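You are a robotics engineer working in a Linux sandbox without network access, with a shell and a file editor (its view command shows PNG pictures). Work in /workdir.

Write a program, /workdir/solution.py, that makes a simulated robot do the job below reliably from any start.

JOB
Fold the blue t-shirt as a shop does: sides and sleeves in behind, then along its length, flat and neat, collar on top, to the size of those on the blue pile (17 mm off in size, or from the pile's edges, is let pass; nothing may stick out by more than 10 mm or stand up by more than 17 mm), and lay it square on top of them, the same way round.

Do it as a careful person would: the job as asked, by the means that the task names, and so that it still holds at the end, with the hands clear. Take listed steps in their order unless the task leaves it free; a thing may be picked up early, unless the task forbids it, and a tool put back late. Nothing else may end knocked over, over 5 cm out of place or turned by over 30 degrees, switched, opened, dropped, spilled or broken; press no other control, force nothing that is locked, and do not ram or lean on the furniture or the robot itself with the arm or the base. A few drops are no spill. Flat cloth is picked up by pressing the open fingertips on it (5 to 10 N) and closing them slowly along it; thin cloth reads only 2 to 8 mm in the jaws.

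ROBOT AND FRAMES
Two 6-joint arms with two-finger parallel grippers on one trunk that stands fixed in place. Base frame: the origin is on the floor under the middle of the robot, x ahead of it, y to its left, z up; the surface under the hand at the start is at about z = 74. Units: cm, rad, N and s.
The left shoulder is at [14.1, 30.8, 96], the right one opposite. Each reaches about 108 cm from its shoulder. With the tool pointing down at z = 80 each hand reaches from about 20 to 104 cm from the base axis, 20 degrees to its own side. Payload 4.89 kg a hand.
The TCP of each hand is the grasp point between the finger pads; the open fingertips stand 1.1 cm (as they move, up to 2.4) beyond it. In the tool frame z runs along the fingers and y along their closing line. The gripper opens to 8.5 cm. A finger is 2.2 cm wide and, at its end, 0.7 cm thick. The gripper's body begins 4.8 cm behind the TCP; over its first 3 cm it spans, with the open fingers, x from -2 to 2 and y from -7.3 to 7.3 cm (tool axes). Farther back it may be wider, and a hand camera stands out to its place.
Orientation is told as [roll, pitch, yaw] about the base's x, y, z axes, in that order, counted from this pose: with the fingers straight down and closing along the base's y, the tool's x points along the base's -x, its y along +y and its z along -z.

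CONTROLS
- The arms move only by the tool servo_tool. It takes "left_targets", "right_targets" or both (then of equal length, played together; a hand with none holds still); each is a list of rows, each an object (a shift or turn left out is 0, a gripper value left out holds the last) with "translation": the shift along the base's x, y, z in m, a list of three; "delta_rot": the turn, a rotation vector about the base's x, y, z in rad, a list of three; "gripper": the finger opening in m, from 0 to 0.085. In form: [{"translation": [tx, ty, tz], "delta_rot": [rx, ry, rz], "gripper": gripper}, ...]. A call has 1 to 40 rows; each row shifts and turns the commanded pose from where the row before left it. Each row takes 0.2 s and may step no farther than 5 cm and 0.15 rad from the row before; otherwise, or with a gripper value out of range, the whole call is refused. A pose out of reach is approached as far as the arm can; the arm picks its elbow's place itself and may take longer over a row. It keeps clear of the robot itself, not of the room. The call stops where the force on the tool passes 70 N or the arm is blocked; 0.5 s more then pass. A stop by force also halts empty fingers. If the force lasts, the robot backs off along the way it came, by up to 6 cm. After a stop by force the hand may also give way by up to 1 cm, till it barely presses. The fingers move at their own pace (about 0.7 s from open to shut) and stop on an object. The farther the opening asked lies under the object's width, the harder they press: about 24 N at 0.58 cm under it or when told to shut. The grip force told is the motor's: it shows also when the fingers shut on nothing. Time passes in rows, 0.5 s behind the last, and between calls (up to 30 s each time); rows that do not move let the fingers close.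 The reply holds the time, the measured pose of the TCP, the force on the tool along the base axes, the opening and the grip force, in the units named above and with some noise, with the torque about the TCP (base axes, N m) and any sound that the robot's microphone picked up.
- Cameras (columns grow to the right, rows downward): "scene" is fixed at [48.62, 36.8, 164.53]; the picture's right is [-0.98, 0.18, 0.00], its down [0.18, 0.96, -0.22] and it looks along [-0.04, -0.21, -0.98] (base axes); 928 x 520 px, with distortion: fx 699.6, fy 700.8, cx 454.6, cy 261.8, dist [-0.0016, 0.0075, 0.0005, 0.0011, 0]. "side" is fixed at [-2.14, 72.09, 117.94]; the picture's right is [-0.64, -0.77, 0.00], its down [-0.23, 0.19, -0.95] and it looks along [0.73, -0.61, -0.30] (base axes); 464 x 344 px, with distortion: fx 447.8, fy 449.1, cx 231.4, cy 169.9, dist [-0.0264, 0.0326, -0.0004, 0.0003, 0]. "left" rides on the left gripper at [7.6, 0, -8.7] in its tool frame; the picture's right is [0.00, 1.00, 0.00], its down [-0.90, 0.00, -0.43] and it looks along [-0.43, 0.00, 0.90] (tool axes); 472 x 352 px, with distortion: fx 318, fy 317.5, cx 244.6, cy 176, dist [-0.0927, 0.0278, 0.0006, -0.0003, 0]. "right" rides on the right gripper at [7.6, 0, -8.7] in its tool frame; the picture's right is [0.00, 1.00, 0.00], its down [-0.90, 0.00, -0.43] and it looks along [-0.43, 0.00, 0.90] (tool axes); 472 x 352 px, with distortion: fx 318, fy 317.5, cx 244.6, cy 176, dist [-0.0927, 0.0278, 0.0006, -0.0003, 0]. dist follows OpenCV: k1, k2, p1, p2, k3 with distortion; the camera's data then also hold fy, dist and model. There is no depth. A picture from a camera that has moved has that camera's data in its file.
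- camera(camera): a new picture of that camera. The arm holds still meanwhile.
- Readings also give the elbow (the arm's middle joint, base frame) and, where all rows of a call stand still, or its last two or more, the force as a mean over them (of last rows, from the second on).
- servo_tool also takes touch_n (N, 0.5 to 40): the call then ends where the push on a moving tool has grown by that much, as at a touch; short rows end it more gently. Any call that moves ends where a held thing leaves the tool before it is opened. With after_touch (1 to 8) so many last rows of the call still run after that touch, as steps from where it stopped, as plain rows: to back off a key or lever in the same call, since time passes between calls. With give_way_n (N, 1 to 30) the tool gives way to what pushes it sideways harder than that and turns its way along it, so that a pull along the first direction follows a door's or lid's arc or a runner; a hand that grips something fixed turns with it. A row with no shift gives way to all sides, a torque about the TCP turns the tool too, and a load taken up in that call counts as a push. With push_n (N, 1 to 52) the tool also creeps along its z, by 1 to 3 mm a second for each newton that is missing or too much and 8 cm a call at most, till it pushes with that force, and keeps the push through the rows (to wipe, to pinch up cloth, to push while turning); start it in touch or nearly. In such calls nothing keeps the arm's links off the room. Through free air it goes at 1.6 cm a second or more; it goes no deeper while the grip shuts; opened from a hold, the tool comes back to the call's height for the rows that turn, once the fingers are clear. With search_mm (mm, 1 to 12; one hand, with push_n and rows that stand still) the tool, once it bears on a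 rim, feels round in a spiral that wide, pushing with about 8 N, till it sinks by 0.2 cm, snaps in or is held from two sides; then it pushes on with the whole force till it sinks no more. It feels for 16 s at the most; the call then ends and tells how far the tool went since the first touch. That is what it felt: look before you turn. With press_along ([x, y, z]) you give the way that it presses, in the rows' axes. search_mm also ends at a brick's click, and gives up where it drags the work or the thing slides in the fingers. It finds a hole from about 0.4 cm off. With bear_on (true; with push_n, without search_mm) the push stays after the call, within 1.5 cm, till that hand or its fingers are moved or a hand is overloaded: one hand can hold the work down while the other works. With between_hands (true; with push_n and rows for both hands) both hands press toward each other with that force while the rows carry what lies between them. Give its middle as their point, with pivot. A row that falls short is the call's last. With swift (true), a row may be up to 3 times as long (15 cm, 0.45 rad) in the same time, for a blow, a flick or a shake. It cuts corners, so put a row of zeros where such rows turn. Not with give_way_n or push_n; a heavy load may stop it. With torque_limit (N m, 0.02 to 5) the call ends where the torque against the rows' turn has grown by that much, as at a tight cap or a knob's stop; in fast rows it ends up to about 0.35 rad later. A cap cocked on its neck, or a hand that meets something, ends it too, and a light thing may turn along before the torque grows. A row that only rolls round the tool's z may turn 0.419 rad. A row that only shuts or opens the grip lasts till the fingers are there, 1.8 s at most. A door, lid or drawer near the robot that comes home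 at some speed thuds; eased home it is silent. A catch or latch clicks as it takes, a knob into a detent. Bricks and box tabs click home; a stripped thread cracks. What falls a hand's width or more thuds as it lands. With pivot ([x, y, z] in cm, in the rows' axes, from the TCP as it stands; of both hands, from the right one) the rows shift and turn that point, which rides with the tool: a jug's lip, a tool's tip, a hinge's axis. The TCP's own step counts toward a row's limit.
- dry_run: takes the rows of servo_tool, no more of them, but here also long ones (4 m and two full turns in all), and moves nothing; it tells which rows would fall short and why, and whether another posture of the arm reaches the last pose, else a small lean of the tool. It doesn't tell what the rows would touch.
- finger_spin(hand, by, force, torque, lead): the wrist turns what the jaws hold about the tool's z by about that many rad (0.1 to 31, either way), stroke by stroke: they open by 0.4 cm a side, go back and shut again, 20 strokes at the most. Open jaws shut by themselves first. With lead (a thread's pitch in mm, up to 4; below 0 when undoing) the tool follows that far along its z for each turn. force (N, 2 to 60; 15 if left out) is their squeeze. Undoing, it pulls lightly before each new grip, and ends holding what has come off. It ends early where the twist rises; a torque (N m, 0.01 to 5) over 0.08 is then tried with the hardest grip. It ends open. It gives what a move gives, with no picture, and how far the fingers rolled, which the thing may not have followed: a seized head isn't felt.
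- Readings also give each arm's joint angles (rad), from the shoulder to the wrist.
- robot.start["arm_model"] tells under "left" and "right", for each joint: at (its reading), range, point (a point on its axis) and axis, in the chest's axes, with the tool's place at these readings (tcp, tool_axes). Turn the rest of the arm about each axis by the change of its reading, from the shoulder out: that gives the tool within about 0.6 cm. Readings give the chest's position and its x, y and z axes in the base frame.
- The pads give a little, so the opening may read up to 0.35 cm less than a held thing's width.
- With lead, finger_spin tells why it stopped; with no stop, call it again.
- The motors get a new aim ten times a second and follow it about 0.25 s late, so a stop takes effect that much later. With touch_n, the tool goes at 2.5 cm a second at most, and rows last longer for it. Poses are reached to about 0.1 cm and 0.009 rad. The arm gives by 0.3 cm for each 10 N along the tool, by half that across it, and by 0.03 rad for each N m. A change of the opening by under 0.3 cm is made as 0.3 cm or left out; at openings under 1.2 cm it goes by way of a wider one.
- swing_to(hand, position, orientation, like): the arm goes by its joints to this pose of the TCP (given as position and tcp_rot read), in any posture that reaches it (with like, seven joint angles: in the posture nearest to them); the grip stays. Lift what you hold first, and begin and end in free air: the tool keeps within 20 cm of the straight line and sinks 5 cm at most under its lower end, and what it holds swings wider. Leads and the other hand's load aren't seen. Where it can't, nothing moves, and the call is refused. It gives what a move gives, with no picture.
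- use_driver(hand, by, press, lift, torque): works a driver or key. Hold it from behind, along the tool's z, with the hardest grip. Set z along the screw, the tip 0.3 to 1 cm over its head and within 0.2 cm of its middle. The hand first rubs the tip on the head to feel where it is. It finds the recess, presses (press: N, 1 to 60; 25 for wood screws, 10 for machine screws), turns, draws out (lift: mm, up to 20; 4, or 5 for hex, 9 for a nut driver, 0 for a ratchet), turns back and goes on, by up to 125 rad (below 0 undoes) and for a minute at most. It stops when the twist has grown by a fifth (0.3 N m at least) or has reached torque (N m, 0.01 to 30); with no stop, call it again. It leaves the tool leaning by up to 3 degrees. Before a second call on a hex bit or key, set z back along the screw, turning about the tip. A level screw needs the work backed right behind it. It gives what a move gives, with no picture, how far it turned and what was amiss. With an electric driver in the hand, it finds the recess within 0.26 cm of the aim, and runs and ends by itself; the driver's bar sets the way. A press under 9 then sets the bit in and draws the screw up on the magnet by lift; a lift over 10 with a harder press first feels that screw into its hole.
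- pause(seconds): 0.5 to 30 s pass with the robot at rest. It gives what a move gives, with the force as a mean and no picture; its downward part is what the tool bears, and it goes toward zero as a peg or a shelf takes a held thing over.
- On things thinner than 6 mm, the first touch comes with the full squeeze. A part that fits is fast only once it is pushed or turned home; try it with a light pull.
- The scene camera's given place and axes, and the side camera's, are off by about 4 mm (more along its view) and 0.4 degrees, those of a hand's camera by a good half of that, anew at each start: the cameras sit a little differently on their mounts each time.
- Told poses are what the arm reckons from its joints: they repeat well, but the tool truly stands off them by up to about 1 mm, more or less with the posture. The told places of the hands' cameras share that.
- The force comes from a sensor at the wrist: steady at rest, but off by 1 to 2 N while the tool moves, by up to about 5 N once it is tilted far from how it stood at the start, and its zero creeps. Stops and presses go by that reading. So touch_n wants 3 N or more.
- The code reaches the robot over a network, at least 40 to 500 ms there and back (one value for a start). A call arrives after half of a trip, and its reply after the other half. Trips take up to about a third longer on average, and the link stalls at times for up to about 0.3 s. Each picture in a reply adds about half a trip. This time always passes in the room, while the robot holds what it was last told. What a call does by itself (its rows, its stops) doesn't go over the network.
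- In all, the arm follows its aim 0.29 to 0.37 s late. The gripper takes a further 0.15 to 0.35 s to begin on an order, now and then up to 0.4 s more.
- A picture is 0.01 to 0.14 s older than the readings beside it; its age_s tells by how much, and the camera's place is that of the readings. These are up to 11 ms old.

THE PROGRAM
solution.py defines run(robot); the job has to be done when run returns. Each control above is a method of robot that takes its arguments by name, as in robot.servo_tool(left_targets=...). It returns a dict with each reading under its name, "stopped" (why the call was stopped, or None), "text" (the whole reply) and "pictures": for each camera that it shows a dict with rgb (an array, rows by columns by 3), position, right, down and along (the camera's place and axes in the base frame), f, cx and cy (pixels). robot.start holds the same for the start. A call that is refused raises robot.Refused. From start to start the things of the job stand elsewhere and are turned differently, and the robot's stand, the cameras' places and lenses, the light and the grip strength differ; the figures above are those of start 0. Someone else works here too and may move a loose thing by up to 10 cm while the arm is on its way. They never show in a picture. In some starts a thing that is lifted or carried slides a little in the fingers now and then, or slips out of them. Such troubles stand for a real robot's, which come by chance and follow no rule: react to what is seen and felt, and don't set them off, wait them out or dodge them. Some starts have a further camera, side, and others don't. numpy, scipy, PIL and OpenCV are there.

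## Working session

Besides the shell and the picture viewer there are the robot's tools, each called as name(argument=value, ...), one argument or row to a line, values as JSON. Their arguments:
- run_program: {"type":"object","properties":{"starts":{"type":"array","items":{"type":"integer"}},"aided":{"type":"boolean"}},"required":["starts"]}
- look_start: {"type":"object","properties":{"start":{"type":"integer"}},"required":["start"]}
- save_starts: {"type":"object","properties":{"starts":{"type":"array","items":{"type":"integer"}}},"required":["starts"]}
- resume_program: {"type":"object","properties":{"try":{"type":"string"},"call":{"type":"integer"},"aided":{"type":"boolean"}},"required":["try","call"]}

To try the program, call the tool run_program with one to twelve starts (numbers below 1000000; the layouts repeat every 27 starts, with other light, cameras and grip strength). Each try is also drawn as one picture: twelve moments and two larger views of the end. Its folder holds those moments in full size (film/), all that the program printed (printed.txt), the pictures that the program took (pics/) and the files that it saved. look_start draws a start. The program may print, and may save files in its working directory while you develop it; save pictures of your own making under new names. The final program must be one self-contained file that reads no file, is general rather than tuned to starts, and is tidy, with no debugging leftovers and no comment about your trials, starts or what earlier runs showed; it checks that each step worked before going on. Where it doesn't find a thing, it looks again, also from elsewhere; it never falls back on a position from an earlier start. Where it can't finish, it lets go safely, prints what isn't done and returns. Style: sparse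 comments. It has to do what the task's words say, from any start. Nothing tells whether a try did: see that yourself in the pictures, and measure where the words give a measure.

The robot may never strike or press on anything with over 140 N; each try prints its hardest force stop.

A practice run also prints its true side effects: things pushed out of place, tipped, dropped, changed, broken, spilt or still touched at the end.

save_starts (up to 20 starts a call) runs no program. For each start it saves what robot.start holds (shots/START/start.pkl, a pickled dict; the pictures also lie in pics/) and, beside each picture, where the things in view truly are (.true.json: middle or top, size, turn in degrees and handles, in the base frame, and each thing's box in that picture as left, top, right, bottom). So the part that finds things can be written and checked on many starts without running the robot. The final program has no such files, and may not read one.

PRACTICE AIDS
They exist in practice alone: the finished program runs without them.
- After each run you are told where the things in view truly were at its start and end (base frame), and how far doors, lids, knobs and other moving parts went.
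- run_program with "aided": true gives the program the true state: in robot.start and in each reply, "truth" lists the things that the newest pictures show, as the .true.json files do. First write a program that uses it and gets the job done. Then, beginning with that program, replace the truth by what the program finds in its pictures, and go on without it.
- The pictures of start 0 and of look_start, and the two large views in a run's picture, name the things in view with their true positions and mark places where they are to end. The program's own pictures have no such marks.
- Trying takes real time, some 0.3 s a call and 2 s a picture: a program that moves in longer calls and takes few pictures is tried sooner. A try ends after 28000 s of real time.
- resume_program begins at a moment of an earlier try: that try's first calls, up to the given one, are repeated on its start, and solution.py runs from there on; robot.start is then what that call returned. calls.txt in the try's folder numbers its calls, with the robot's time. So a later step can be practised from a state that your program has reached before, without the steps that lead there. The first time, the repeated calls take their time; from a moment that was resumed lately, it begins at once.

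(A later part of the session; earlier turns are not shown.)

View /workdir/tmp/o1.png

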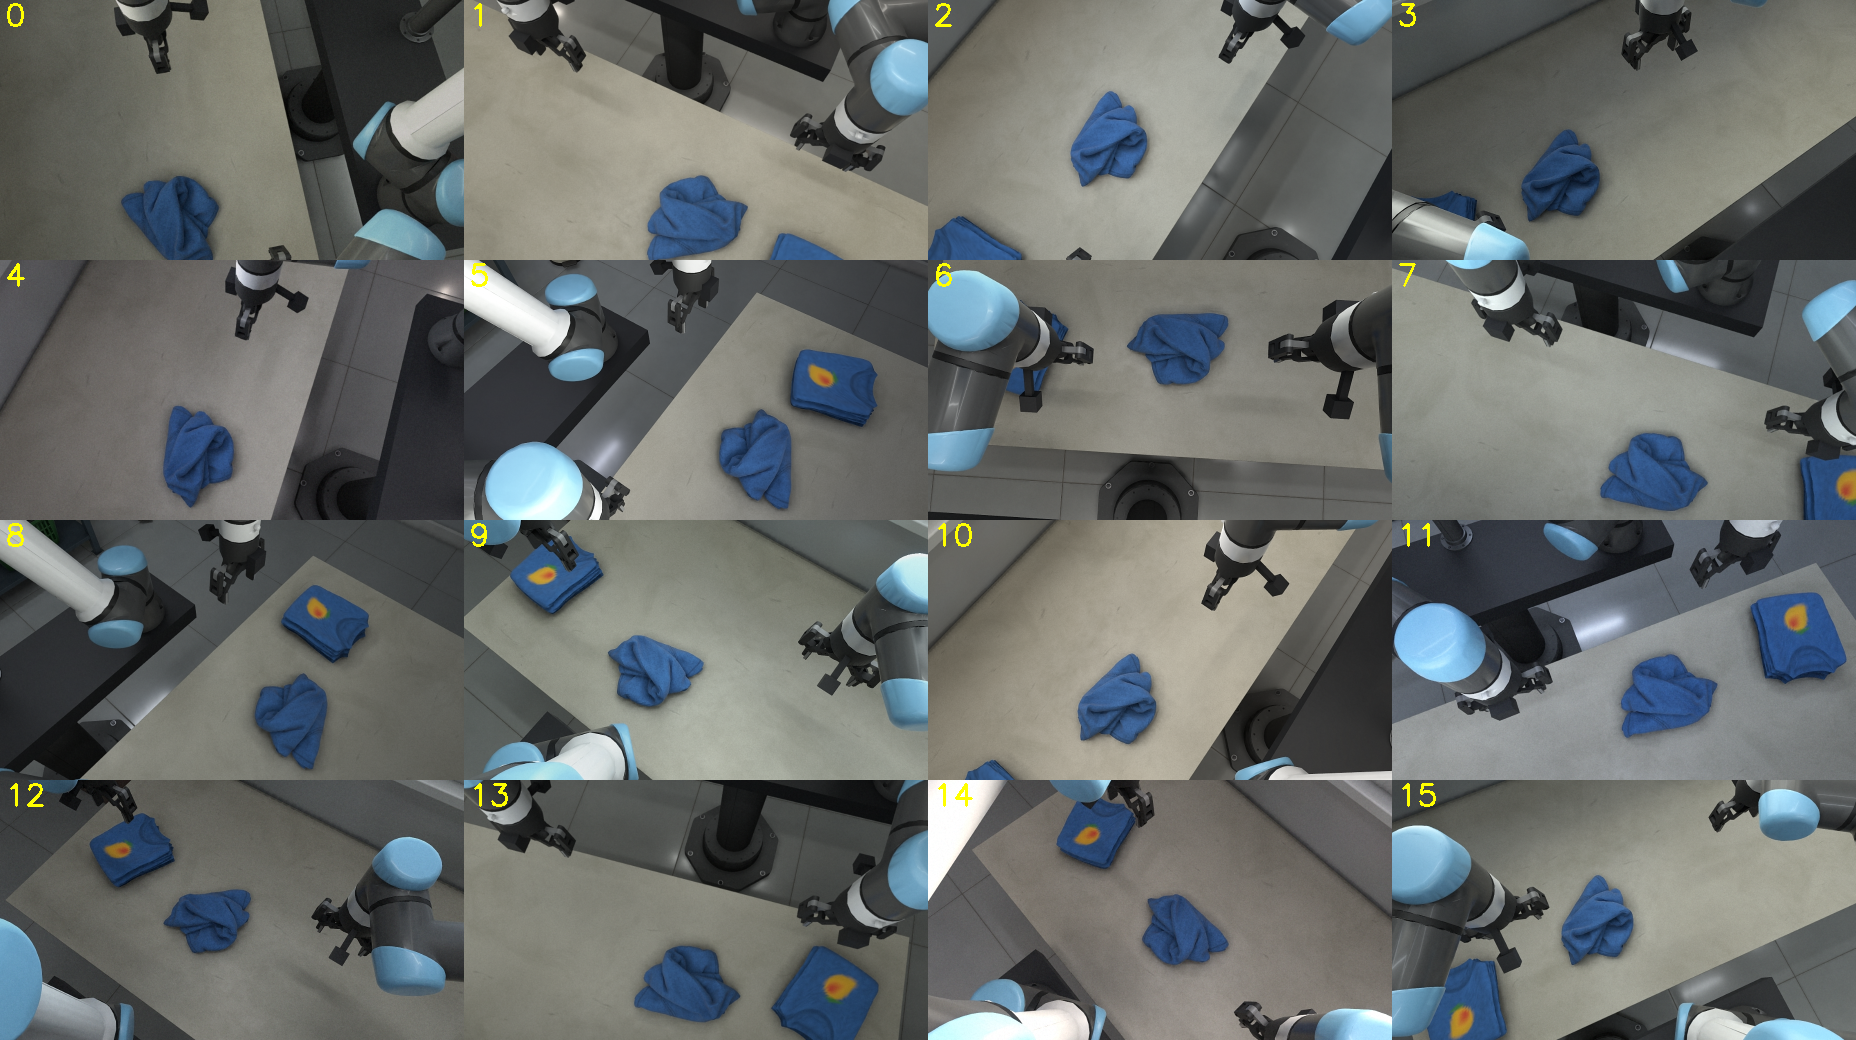

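View /workdir/tmp/o2.png

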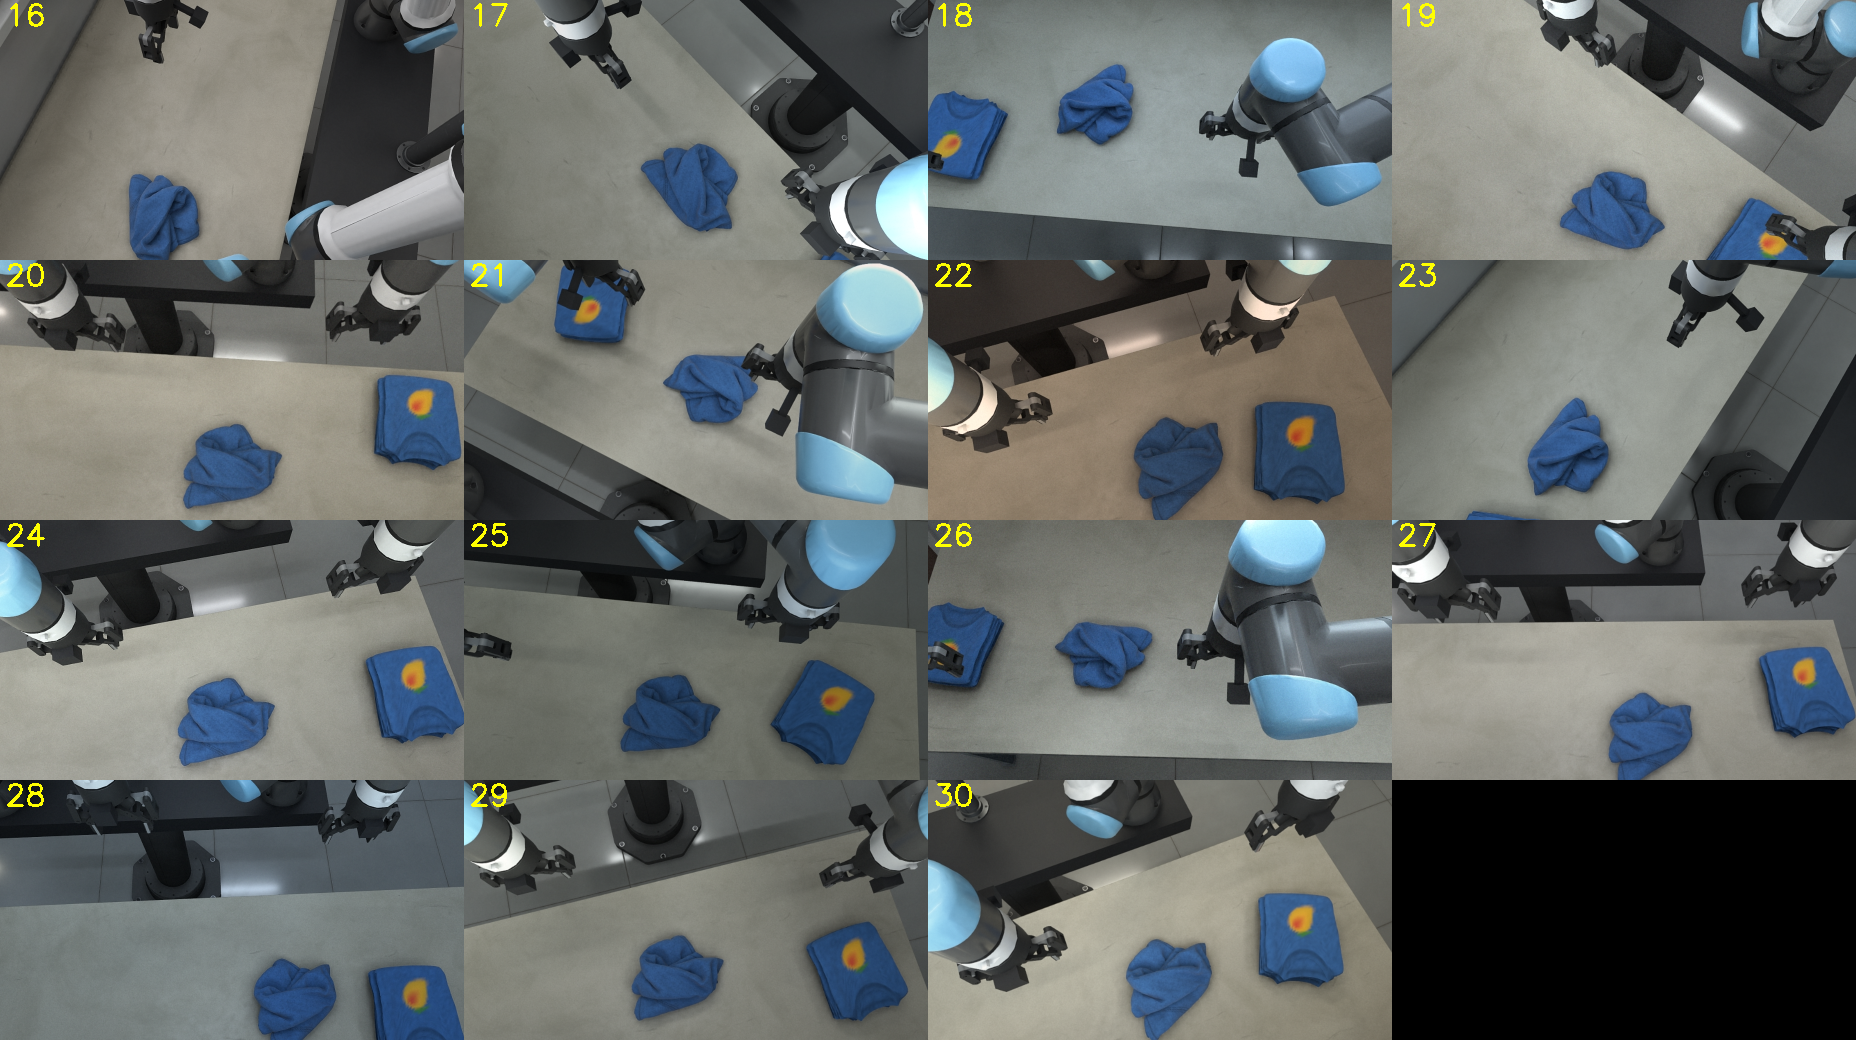

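```bash
cd /workdir; cat > tmp/ortho.py <<'E'
import pickle,json,glob,cv2,numpy as np
def proj(p,P):
    d=P-np.asarray(p['position'])
    x=d@np.asarray(p['right']);y=d@np.asarray(p['down']);z=d@np.asarray(p['along'])
    x=x/z;y=y/z;k1,k2,p1,p2,k3=p.get('dist',[0]*5)
    r2=x*x+y*y;rad=1+k1*r2+k2*r2*r2+k3*r2**3
    xd=x*rad+2*p1*x*y+p2*(r2+2*x*x);yd=y*rad+p1*(r2+2*y*y)+2*p2*x*y
    return np.stack([p['f']*xd+p['cx'],p.get('fy',p['f'])*yd+p['cy']],-1)
def ortho(p,x0,x1,y0,y1,z,s):
    xs=np.arange(x1,x0,-1/s);ys=np.arange(y1,y0,-1/s)
    X,Y=np.meshgrid(xs,ys,indexing='ij')
    uv=proj(p,np.stack([X,Y,X*0+z],-1)).astype(np.float32)
    return cv2.remap(p['rgb'],uv[...,0],uv[...,1],cv2.INTER_CUBIC)
if __name__=='__main__':
    ims=[]
    for s in [22,30,14,20,12,29]:
        d=pickle.load(open(f'shots/{s}/start.pkl','rb'))
        t=json.load(open(f'shots/{s}/pics/000_scene.true.json'))['things']
        c=t[0]['centre'];q=t[1]['centre']
        a=ortho(d['pictures']['scene'],c[0]-16,c[0]+16,c[1]-16,c[1]+16,77,14)
        b=ortho(d['pictures']['scene'],q[0]-16,q[0]+16,q[1]-16,q[1]+16,80,14)
        ims.append(np.hstack([a,b]))
    im=np.vstack([np.hstack(ims[i*2:i*2+2]) for i in range(3)])
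    cv2.imwrite('tmp/a.png',np.clip(im[:,:,::-1]*1.5,0,255))
    ims=[]
    for s in range(16):
        d=pickle.load(open(f'shots/{s}/start.pkl','rb'))
        print(s,d['pictures']['side']['position'],d['pictures']['side']['along'])
        ims.append(d['pictures']['side']['rgb'][:,:,::-1])
    cv2.imwrite('tmp/b.png',np.vstack([np.hstack(ims[i*4:i*4+4]) for i in range(4)]))
E
python3 tmp/ortho.py
```

```text
Traceback (most recent call last):
  File "/workdir/tmp/ortho.py", line 22, in <module>
    ims.append(np.hstack([a,b]))
               ~~~~~~~~~^^^^^^^
ValueError: all the input array dimensions except for the concatenation axis must match exactly, but along dimension 0, the array at index 0 has size 449 and the array at index 1 has size 448
```

View /workdir/tmp/a.png

```text
The path /workdir/tmp/a.png does not exist. Please provide a valid path.
```

View /workdir/tmp/b.png

```text
The path /workdir/tmp/b.png does not exist. Please provide a valid path.
```

```bash
cd /workdir; sed -i 's|xs=np.arange(x1,x0,-1/s);ys=np.arange(y1,y0,-1/s)|xs=x1-np.arange(round((x1-x0)*s))/s;ys=y1-np.arange(round((y1-y0)*s))/s|' tmp/ortho.py; python3 tmp/ortho.py
```

```text
0 [ -2.14  72.09 117.94] [ 0.7291 -0.6139 -0.3025]
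1 [  3.1   78.76 108.49] [ 0.7529 -0.6334 -0.1789]
2 [112.11  51.53 110.97] [-0.6521 -0.7186 -0.2415]
3 [ 86.5   81.96 119.97] [-0.5817 -0.7228 -0.3731]
4 [ 16.3  -47.79 122.43] [ 0.5809  0.7402 -0.3387]
5 [ 96.77  77.1  117.33] [-0.7138 -0.585  -0.3852]
6 [  18.46 -100.07  126.79] [ 0.2921  0.9097 -0.295 ]
7 [ 84.71 -26.58 116.86] [-0.5397  0.7857 -0.3022]
8 [ 94.8   82.71 108.06] [-0.6732 -0.6964 -0.2486]
9 [ 36.86 111.2  104.73] [ 0.0047 -0.989  -0.148 ]
10 [ -7.99  79.09 123.53] [ 0.7543 -0.5591 -0.3442]
11 [ -6.68  67.1  111.83] [ 0.7949 -0.5378 -0.2807]
12 [  3.91  95.26 108.58] [ 0.57   -0.8034 -0.172 ]
13 [ 97.86 -73.23 107.93] [-0.5116  0.8404 -0.1788]
14 [ 67.32  99.83 108.33] [-0.3649 -0.9107 -0.1935]
15 [ -3.74 -91.49 106.76] [ 0.6305  0.7641 -0.1365][ WARN:0@0.483] global loadsave.cpp:1063 imwrite_ Unsupported depth image for selected encoder is fallbacked to CV_8U.
```

View /workdir/tmp/a.png

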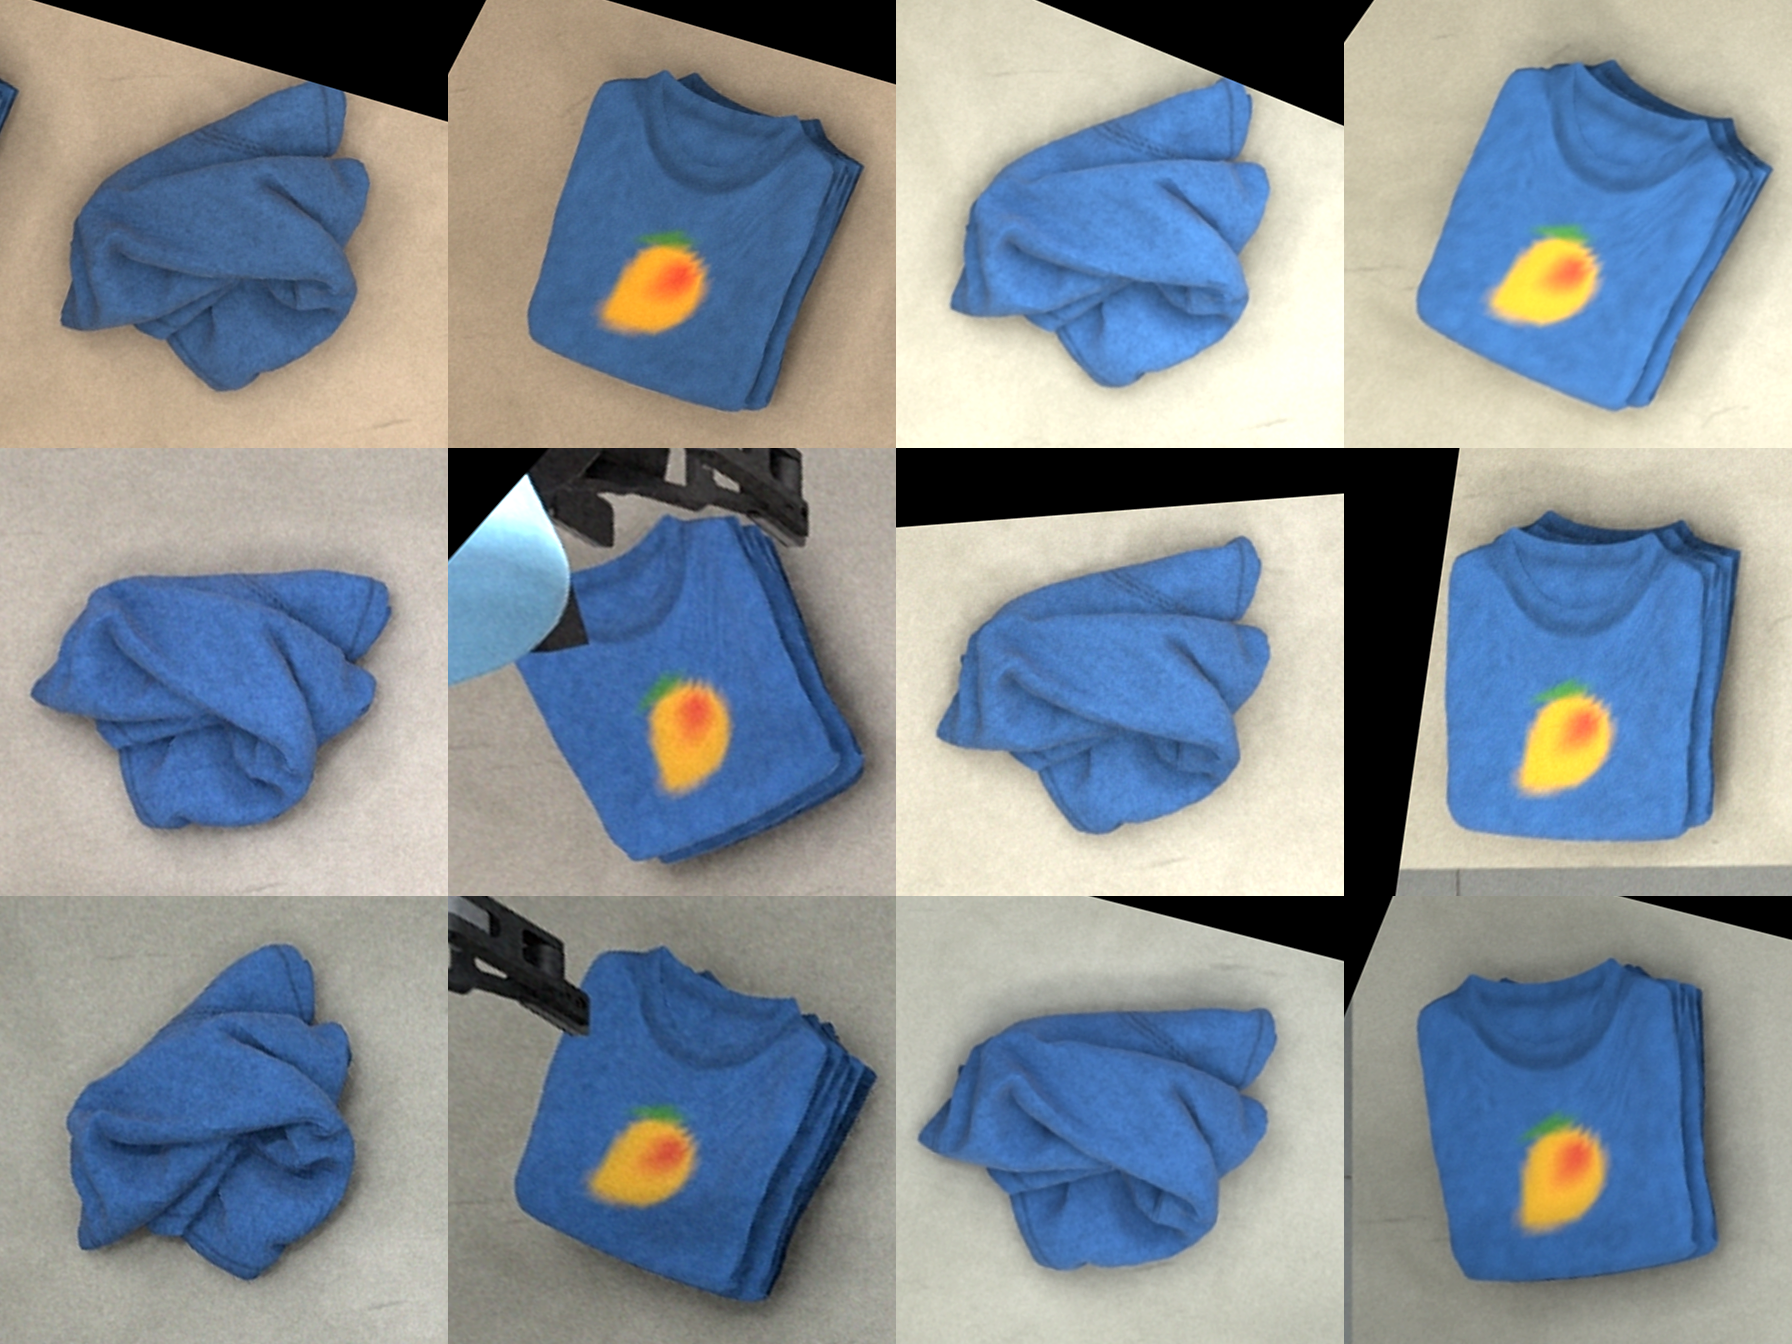

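View /workdir/tmp/b.png

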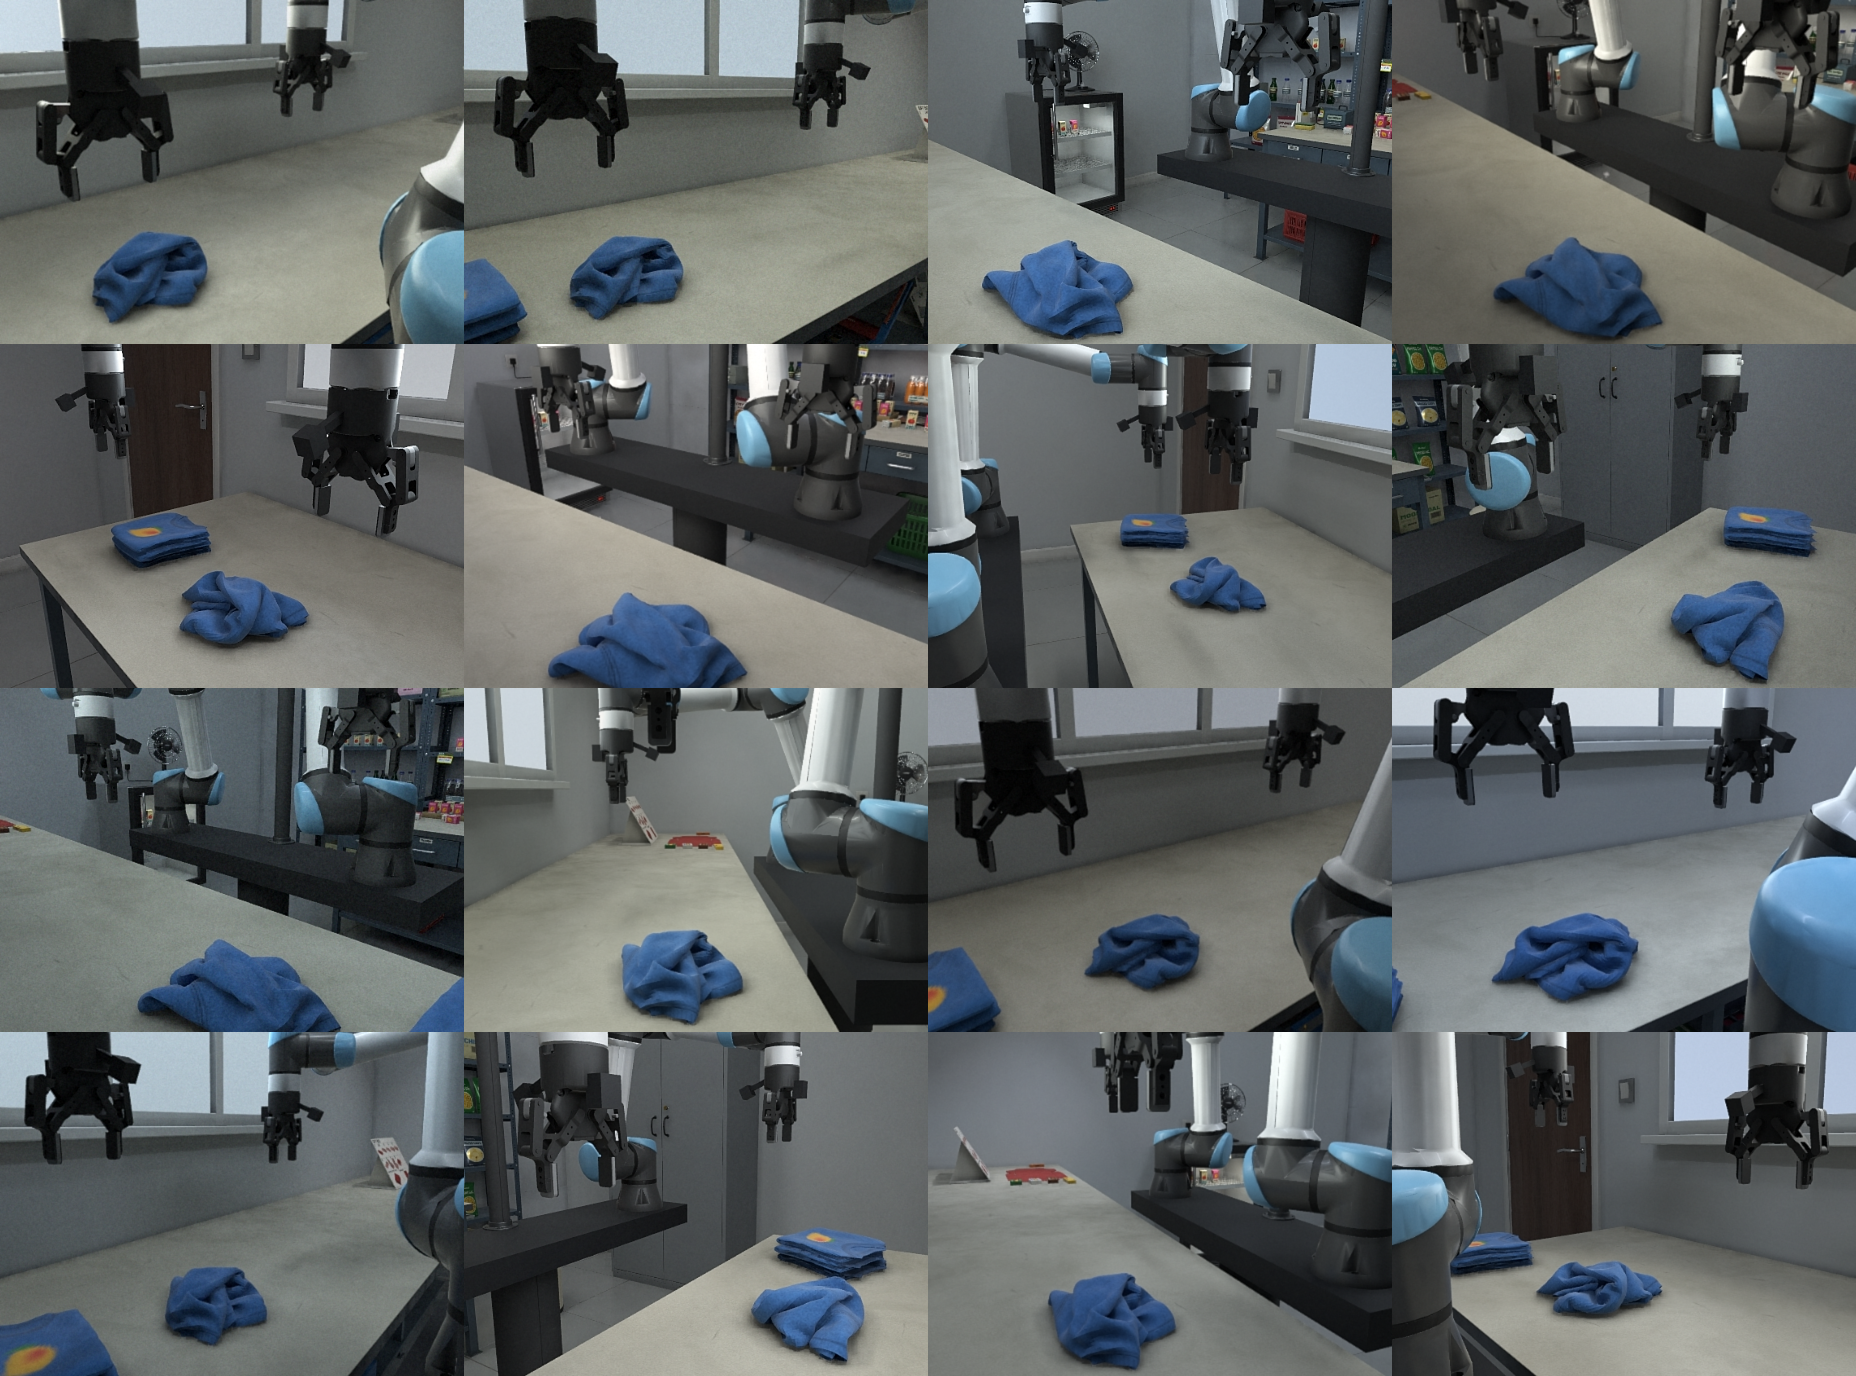

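```bash
mkdir -p /workdir/dev; cd /workdir; cat > dev/base.py <<'E'
import time
import cv2
import numpy as np
from scipy import ndimage as ndi
from scipy.spatial.transform import Rotation as Rot

HANDS = ("left", "right")
DOWN = np.diag([-1.0, 1.0, -1.0])


def unit(v):
    v = np.asarray(v, float)
    return v / (np.linalg.norm(v) + 1e-12)


def yawed(yaw):
    return Rot.from_rotvec([0, 0, yaw]).as_matrix() @ DOWN


def tool_axes(along, closing):
    z = unit(along)
    y = unit(np.asarray(closing, float) - z * np.dot(closing, z))
    return np.column_stack([np.cross(y, z), y, z])


def project(pic, pts):
    d = np.asarray(pts, float) - pic["position"]
    z = d @ pic["along"]
    zz = np.maximum(z, 1e-3)
    x, y = d @ pic["right"] / zz, d @ pic["down"] / zz
    k1, k2, p1, p2, k3 = pic.get("dist", np.zeros(5))
    r2 = np.minimum(x * x + y * y, 2.0)
    rad = 1 + r2 * (k1 + r2 * (k2 + r2 * k3))
    xd = x * rad + 2 * p1 * x * y + p2 * (r2 + 2 * x * x)
    yd = y * rad + p1 * (r2 + 2 * y * y) + 2 * p2 * x * y
    uv = np.stack([pic["f"] * xd + pic["cx"], pic.get("fy", pic["f"]) * yd + pic["cy"]], -1)
    uv[z < 1] = -1e4
    return uv


class Rig:
    def __init__(self, robot):
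        self.robot = robot
        self.last = robot.start

    def pos(self, hand):
        return np.array(self.last[hand + "_position"], float)

    def rot(self, hand):
        return Rot.from_euler("xyz", self.last[hand + "_tcp_rot"]).as_matrix() @ DOWN

    def rows(self, hand, way, speed, turn=0.12):
        p, R = self.pos(hand), self.rot(hand)
        out = []
        for q, S, n in way:
            q = p if q is None else np.asarray(q, float)
            S = R if S is None else S
            w = Rot.from_matrix(S @ R.T).as_rotvec()
            out += [{"translation": list((q - p) / n / 100), "delta_rot": list(w / n)} for _ in range(n)]
            p, R = q, S
        return out

    def move(self, speed=4.0, grip=None, opts={}, **goals):
        ways = {h: (g if isinstance(g, list) else [g]) for h, g in goals.items()}
        cur = {h: (self.pos(h), self.rot(h)) for h in ways}
        full = {h: [] for h in ways}
        for i in range(max(map(len, ways.values()))):
            n, step = 1, {}
            for h, w in ways.items():
                q, S = w[i] if i < len(w) else (None, None)
                q = cur[h][0] if q is None else np.asarray(q, float)
                S = cur[h][1] if S is None else S
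                n = max(n, np.linalg.norm(q - cur[h][0]) / speed, Rot.from_matrix(S @ cur[h][1].T).magnitude() / 0.14)
                cur[h] = step[h] = (q, S)
            for h in ways:
                full[h].append((*step[h], int(np.ceil(n))))
        rows = {h: self.rows(h, full[h], speed) for h in ways}
        if grip is not None:
            for h in rows:
                rows[h][0]["gripper"] = grip / 100
        n = len(next(iter(rows.values())))
        for i in range(0, n, 40):
            self.servo(**{h + "_targets": r[i:i + 40] for h, r in rows.items()}, **opts)
            if self.last["stopped"]:
                break
        return self.last

    def servo(self, **kw):
        t = time.time()
        self.last = self.robot.servo_tool(**kw)
        r = self.last
        print("servo %.1fs t=%.1f" % (time.time() - t, r["time"]), r["stopped"], [(r[h + "_position"], r[h + "_opening"], r[h + "_contact_force"]) for h in HANDS], list(r["pictures"]), flush=True)
        return r

    def grip(self, width, *hands, **opts):
        return self.servo(**{h + "_targets": [{"gripper": width / 100}] for h in hands}, **opts)

    def look(self, cam):
        t = time.time()
        r = self.robot.camera(camera=cam)
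        print("cam %.1fs" % (time.time() - t), cam, [{k: v for k, v in x.items() if k in ("own_corners", "neck", "lies_open", "top_z")} for x in r.get("truth", []) if x["name"] == "blue t-shirt"] if isinstance(r.get("truth"), list) else r.get("truth"))
        return r["pictures"][cam]
E
cat > dev/e1.py <<'E'

def run(robot):
    g = Rig(robot)
    print(robot.start.keys(), robot.start["truth"])
    g.move(left=([55, 45, 125], DOWN), right=([55, -45, 125], DOWN))
    print(g.last["text"])
    g.look("left"); g.look("right"); g.look("scene")
    g.move(right=([62, -12, 90], DOWN))
    g.move(right=([62, -12, 77.5], DOWN))
    g.move(right=([62, -12, 73], DOWN), speed=0.5, opts=dict(touch_n=5))
    print(g.last["text"])
    g.grip(0, "right")
    g.move(right=([62, -12, 90], DOWN), grip=5)
    g.move(right=([63.6, 10.2, 86], DOWN))
    g.move(right=([63.6, 10.2, 77], DOWN), speed=1)
    g.grip(0, "right")
    g.move(right=([63.6, 5, 125], DOWN), left=([55, 45, 105], tool_axes([0, -1, 0], [1, 0, 0])))
    g.look("left"); g.look("scene"); g.look("side")
E
cat dev/base.py dev/e1.py > solution.py
```

```text
(no output)
```

run_program(
  starts=[4],
  aided=true,
)

```text
start 4: the program ran to its end; ended at 30 s after 16 calls; force stops 1, the hardest at 70 N; side effects: kids tee is still touched; picture: runs/004_start4/film.png
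truly, at the start (base frame, cm): blue t-shirt middle [63.6, 10.2, 76.6], its own corners (two of the hem, then the upper outer ends) [[65.3, 9.6, 74.1], [61.8, 15.3, 74.1], [59.6, 18.8, 74.5], [70.3, 3.0, 74.1]], the middle of its top edge [63.3, 21.7, 74.1], 24% lying open; folded blue t-shirt middle [68.2, 47.5, 79.2], turned -92.0 degrees; folded blue t-shirt middle [68.5, 46.8, 77.1], turned -91.0 degrees; folded blue t-shirt middle [69.1, 47.2, 75.0], turned -93.0 degrees
truly, at the end (base frame, cm): blue t-shirt middle [63.4, 4.1, 113.5], its own corners (two of the hem, then the upper outer ends) [[64.6, -0.5, 98.0], [65.8, 4.0, 97.7], [58.4, 6.5, 110.9], [71.5, 1.2, 109.8]], the middle of its top edge [61.6, 10.7, 109.9], 15% lying open; folded blue t-shirt middle [68.2, 47.5, 79.2], turned -92.0 degrees; folded blue t-shirt middle [68.5, 46.8, 77.1], turned -91.0 degrees; folded blue t-shirt middle [69.1, 47.2, 75.0], turned -93.0 degrees
s far along as the tool got [([54.98, 44.94, 125.04], 8.51, [0.4, -0.8, -0.1]), ([62.08, -11.92, 75.04], 8.51, [0.0, -0.4, 0.9])] []
time: 11.2
left_position: [54.98, 44.94, 125.04]
left_tcp_rot: [0.0, -0.001, 0.0]
left_contact_force: [0.4, -0.8, -0.1]
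left_torque: [0.11, 0.06, -0.01]
left_opening: 8.51
left_grasp_force: 0.2
left_joint angles: [-0.337, -0.012, 0.0, 1.306, 1.293, 1.571, -0.337]
left_elbow: [5.69, 41.22, 138.51]
right_position: [62.08, -11.92, 75.04]
right_tcp_rot: [0.0, -0.002, 0.0]
right_contact_force: [0.0, -0.4, 0.9]
right_torque: [0.03, 0.03, -0.02]
right_opening: 8.51
right_grasp_force: 1.2
right_joint angles: [0.281, 0.681, 0.0, 1.756, 2.436, 1.571, 0.279]
right_elbow: [31.48, -33.9, 129.01]
right joints allow a turn about the tool's z of: [2.793, -3.316]
chest position: [0.01, -0.01, 95.99]
chest axes: [[1.0, 0.0, 0.0], [0.0, 1.0, 0.0], [0.0, 0.0, 1.0]]
stopped in row 8 (right hand): the force on the tool changed by as much as was asked; the commanded pose now lies on the row's line, as far along as the tool got
servo 3.8s t=14.9 stopped in row 1 (right hand): the force on the tool passed its limit at 70 N (the readings are from after the stop); the commanded pose is now the measured one [([54.97, 44.95, 125.05], 8.51, [0.4, -0.1, 0.4]), ([62.2, -11.88, 76.33], 0.0, [-1.4, -0.5, 1.9])] []
servo 2.7s t=16.6 None [([54.98, 44.94, 125.05], 8.51, [0.7, 0.0, 0.4]), ([61.99, -12.08, 89.98], 5.02, [-0.1, -0.6, -0.3])] []
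servo 2.9s t=18.8 None [([54.98, 44.96, 125.04], 8.51, [0.2, -0.1, 0.0]), ([63.63, 10.3, 86.01], 5.02, [0.1, -0.9, -0.3])] []
servo 17.7s t=21.7 None [([54.96, 44.94, 125.06], 8.51, [0.3, 0.0, -0.1]), ([63.66, 10.27, 77.52], 5.08, [-0.4, 0.5, 9.8])] []
servo 35.7s t=24.2 None [([54.95, 44.94, 125.06], 8.51, [0.2, 0.0, -0.1]), ([63.84, 10.25, 77.83], 0.76, [0.9, 0.4, 14.5])] []
servo 39.5s t=28.4 None [([54.99, 44.93, 105.51], 8.51, [3.7, 0.0, 2.9]), ([63.22, 4.81, 124.03], 0.73, [0.2, -0.6, -0.4])] []
cam 4.3s left [{'top_z': 124.0, 'own_corners': [[64.0, -0.5, 98.0], [65.7, 4.1, 97.7], [58.4, 6.6, 110.9], [71.6, 1.4, 109.8]], 'lies_open': 0.15, 'neck': [61.6, 10.8, 109.9]}]
cam 4.2s scene [{'top_z': 124.0, 'own_corners': [[64.9, -0.3, 98.0], [65.8, 4.1, 97.7], [58.4, 6.5, 110.9], [71.5, 1.1, 109.8]], 'lies_open': 0.15, 'neck': [61.6, 10.7, 109.9]}]
cam 3.6s side [{'top_z': 124.0, 'own_corners': [[64.7, -0.1, 98.0], [65.6, 4.3, 97.7], [58.3, 6.5, 110.9], [71.4, 1.1, 109.7]], 'lies_open': 0.15, 'neck': [61.6, 10.7, 109.9]}]
```

```bash
cd /workdir; ls -R runs/004_start4; head -c 3000 runs/004_start4/printed.txt; cat runs/004_start4/calls.txt | cut -c1-200
cat > dev/sheet.py <<'E'
import sys,cv2,numpy as np,os
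def sheet(files,out='tmp/s.png',w=464,cols=4,gain=1.2):
    ims=[]
    for f in files:
        im=cv2.imread(f) if isinstance(f,str) else f
        h=int(im.shape[0]*w/im.shape[1]);im=cv2.convertScaleAbs(cv2.resize(im,(w,h),interpolation=cv2.INTER_AREA),alpha=gain)
        if isinstance(f,str): cv2.putText(im,f.split('/')[1][:14]+' '+os.path.basename(f)[:-4] if f.startswith('runs') else os.path.basename(f),(3,14),0,.45,(0,255,255),1)
        ims.append(im)
    rows=[]
    for i in range(0,len(ims),cols):
        r=ims[i:i+cols];H=max(x.shape[0] for x in r)
        r=[cv2.copyMakeBorder(x,0,H-x.shape[0],0,0,0) for x in r]+[np.zeros((H,w,3),np.uint8)]*(min(cols,len(ims))-len(r))
        rows.append(np.hstack(r))
    cv2.imwrite(out,np.vstack(rows))
if __name__=='__main__':
    sheet(sys.argv[3:],w=int(sys.argv[1]),cols=int(sys.argv[2]))
E
python3 dev/sheet.py 464 3 $(ls runs/004_start4/pics/*.png | tail -6)
```

```text
runs/004_start4:
calls.txt
film
film.png
pics
printed.txt
solution.py

runs/004_start4/film:
00_0s.png
01_4s.png
02_4s.png
03_9s.png
04_15s.png
05_15s.png
06_22s.png
07_22s.png
08_28s.png
09_29s.png
10_29s.png
11_30s.png

runs/004_start4/pics:
000_left.json
000_left.png
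000_right.json
000_right.png
000_scene.json
000_scene.png
000_side.json
000_side.png
002_left.json
002_left.png
003_right.json
003_right.png
004_scene.json
004_scene.png
018_left.json
018_left.png
019_scene.json
019_scene.png
020_side.json
020_side.png
dict_keys(['stopped', 'text', 'time', 'left_position', 'left_tcp_rot', 'left_contact_force', 'left_torque', 'left_opening', 'left_grasp_force', 'left_joint angles', 'left_elbow', 'right_position', 'right_tcp_rot', 'right_contact_force', 'right_torque', 'right_opening', 'right_grasp_force', 'right_joint angles', 'right_elbow', 'chest position', 'chest axes', 'truth', 'pictures', 'arm_model']) [{'name': 'blue t-shirt', 'centre': [63.6, 10.2, 76.6], 'corners': [[52.3, 13.6, 74.5], [57.4, 2.2, 77.1], [73.7, 1.2, 74.7], [66.8, 21.2, 74.8]], 'top_z': 81.3, 'own_corners': [[65.3, 9.6, 74.1], [61.8, 15.3, 74.1], [59.6, 18.8, 74.5], [70.3, 3.0, 74.1]], 'lies_open': 0.24, 'neck': [63.3, 21.7, 74.1]}, {'name': 'folded blue t-shirt', 'centre': [68.2, 47.5, 79.2], 'size': [18.9, 22.9, 2.1], 'yaw': -92.0, 'tilt': 0, 'foot_top_z': [78.2, 80.2]}, {'name': 'folded blue t-shirt', 'centre': [68.5, 46.8, 77.1], 'size': [18.9, 22.9, 2.1], 'yaw': -91.0, 'tilt': 0, 'foot_top_z': [75.8, 78.3]}, {'name': 'folded blue t-shirt', 'centre': [69.1, 47.2, 75.0], 'size': [18.9, 22.9, 2.1], 'yaw': -93.0, 'tilt': 0, 'foot_top_z': [73.8, 76.2]}]
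servo 3.3s t=2.7 None [([54.97, 44.94, 124.94], 8.51, [0.1, 0.1, -0.2]), ([54.95, -44.98, 124.98], 8.51, [0.5, -0.5, -0.1])] []
time: 2.7
left_position: [54.97, 44.94, 124.94]
left_tcp_rot: [0.0, -0.001, 0.0]
left_contact_force: [0.1, 0.1, -0.2]
left_torque: [-0.02, 0.02, -0.01]
left_opening: 8.51
left_grasp_force: 0.0
left_joint angles: [-0.337, -0.014, 0.0, 1.309, 1.297, 1.569, -0.339]
left_elbow: [5.69, 41.1, 138.51]
right_position: [54.95, -44.98, 124.98]
right_tcp_rot: [0.003, 0.0, 0.0]
right_contact_force: [0.5, -0.5, -0.1]
right_torque: [0.04, 0.09, -0.02]
right_opening: 8.51
right_grasp_force: 0.1
right_joint angles: [-0.339, -0.012, 0.0, 1.306, 1.293, 1.569, -0.339]
right_elbow: [5.71, -41.2, 138.51]
left joints allow a turn about the tool's z of: [2.618, -3.316]
right joints allow a turn about the tool's z of: [3.316, -2.618]
chest position: [0.02, -0.01, 95.99]
chest axes: [[1.0, -0.0001, -0.0001], [0.0001, 1.0, 0.0], [0.0001, 0.0, 1.0]]
cam 1.5s left [{'top_z': 81.3, 'own_corners': [[65.3, 9.6, 74.1], [61.8, 15.3, 74.1], [59.6, 18.8, 74.5], [70.3, 3.0, 74.1]], 'lies_open': 0.24, 'neck': [63.3, 21.7, 74.1]}]
cam 1.5s right [{'top_z': 81.3, 'own_corners': [[65.3, 9.6, 74.1], [61.8, 15.3, 74.1], [59.6, 18.8, 74.5], [70.3, 3.0, 74.1]], 'lies_open': 0.24, 'neck': [63.3, 21.7, 74.1]}]
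cam 2.4s scene [{'top_z': 81.3, 'own_corners': [[65.3, 9.6, 74.1], [61.8, 15.3, 74.1], [59.6, 18.8, 74.5], [70.3, 3.0, 74.1]], 'lies_open': 0.24, 'neck': [63.3, 21.7, 74.1]}]
servo 4.2s t=7.2 None [([54.96, 44.97, 125.04], 8.51, [0.4, -0.4, -0.8]), ([61.9, -11.96, 90.0], 8.51, [-0.1, -0.8, 0.2])] []
servo 1.7s t=8.9 None [([54.99, 44.94, 125.04], 8.51, [0.2, -0.1, -0.5]), ([62.08, -12.06, 77.54], 8.51, [0.0, -0.2, 0.5])] []
servo 3.1s t=11.2 stopped in row 8 (right hand): the force on the tool changed by as much as was asked; the commanded pose now lies1 2.7 s servo_tool
2 2.9 s camera
3 3.2 s camera
4 3.6 s camera
5 7.2 s servo_tool
6 8.9 s servo_tool
7 11.2 s servo_tool
8 14.9 s servo_tool
9 16.6 s servo_tool
10 18.8 s servo_tool
11 21.7 s servo_tool
12 24.2 s servo_tool
13 28.4 s servo_tool
14 28.6 s camera
15 29.0 s camera
16 29.3 s camera
```

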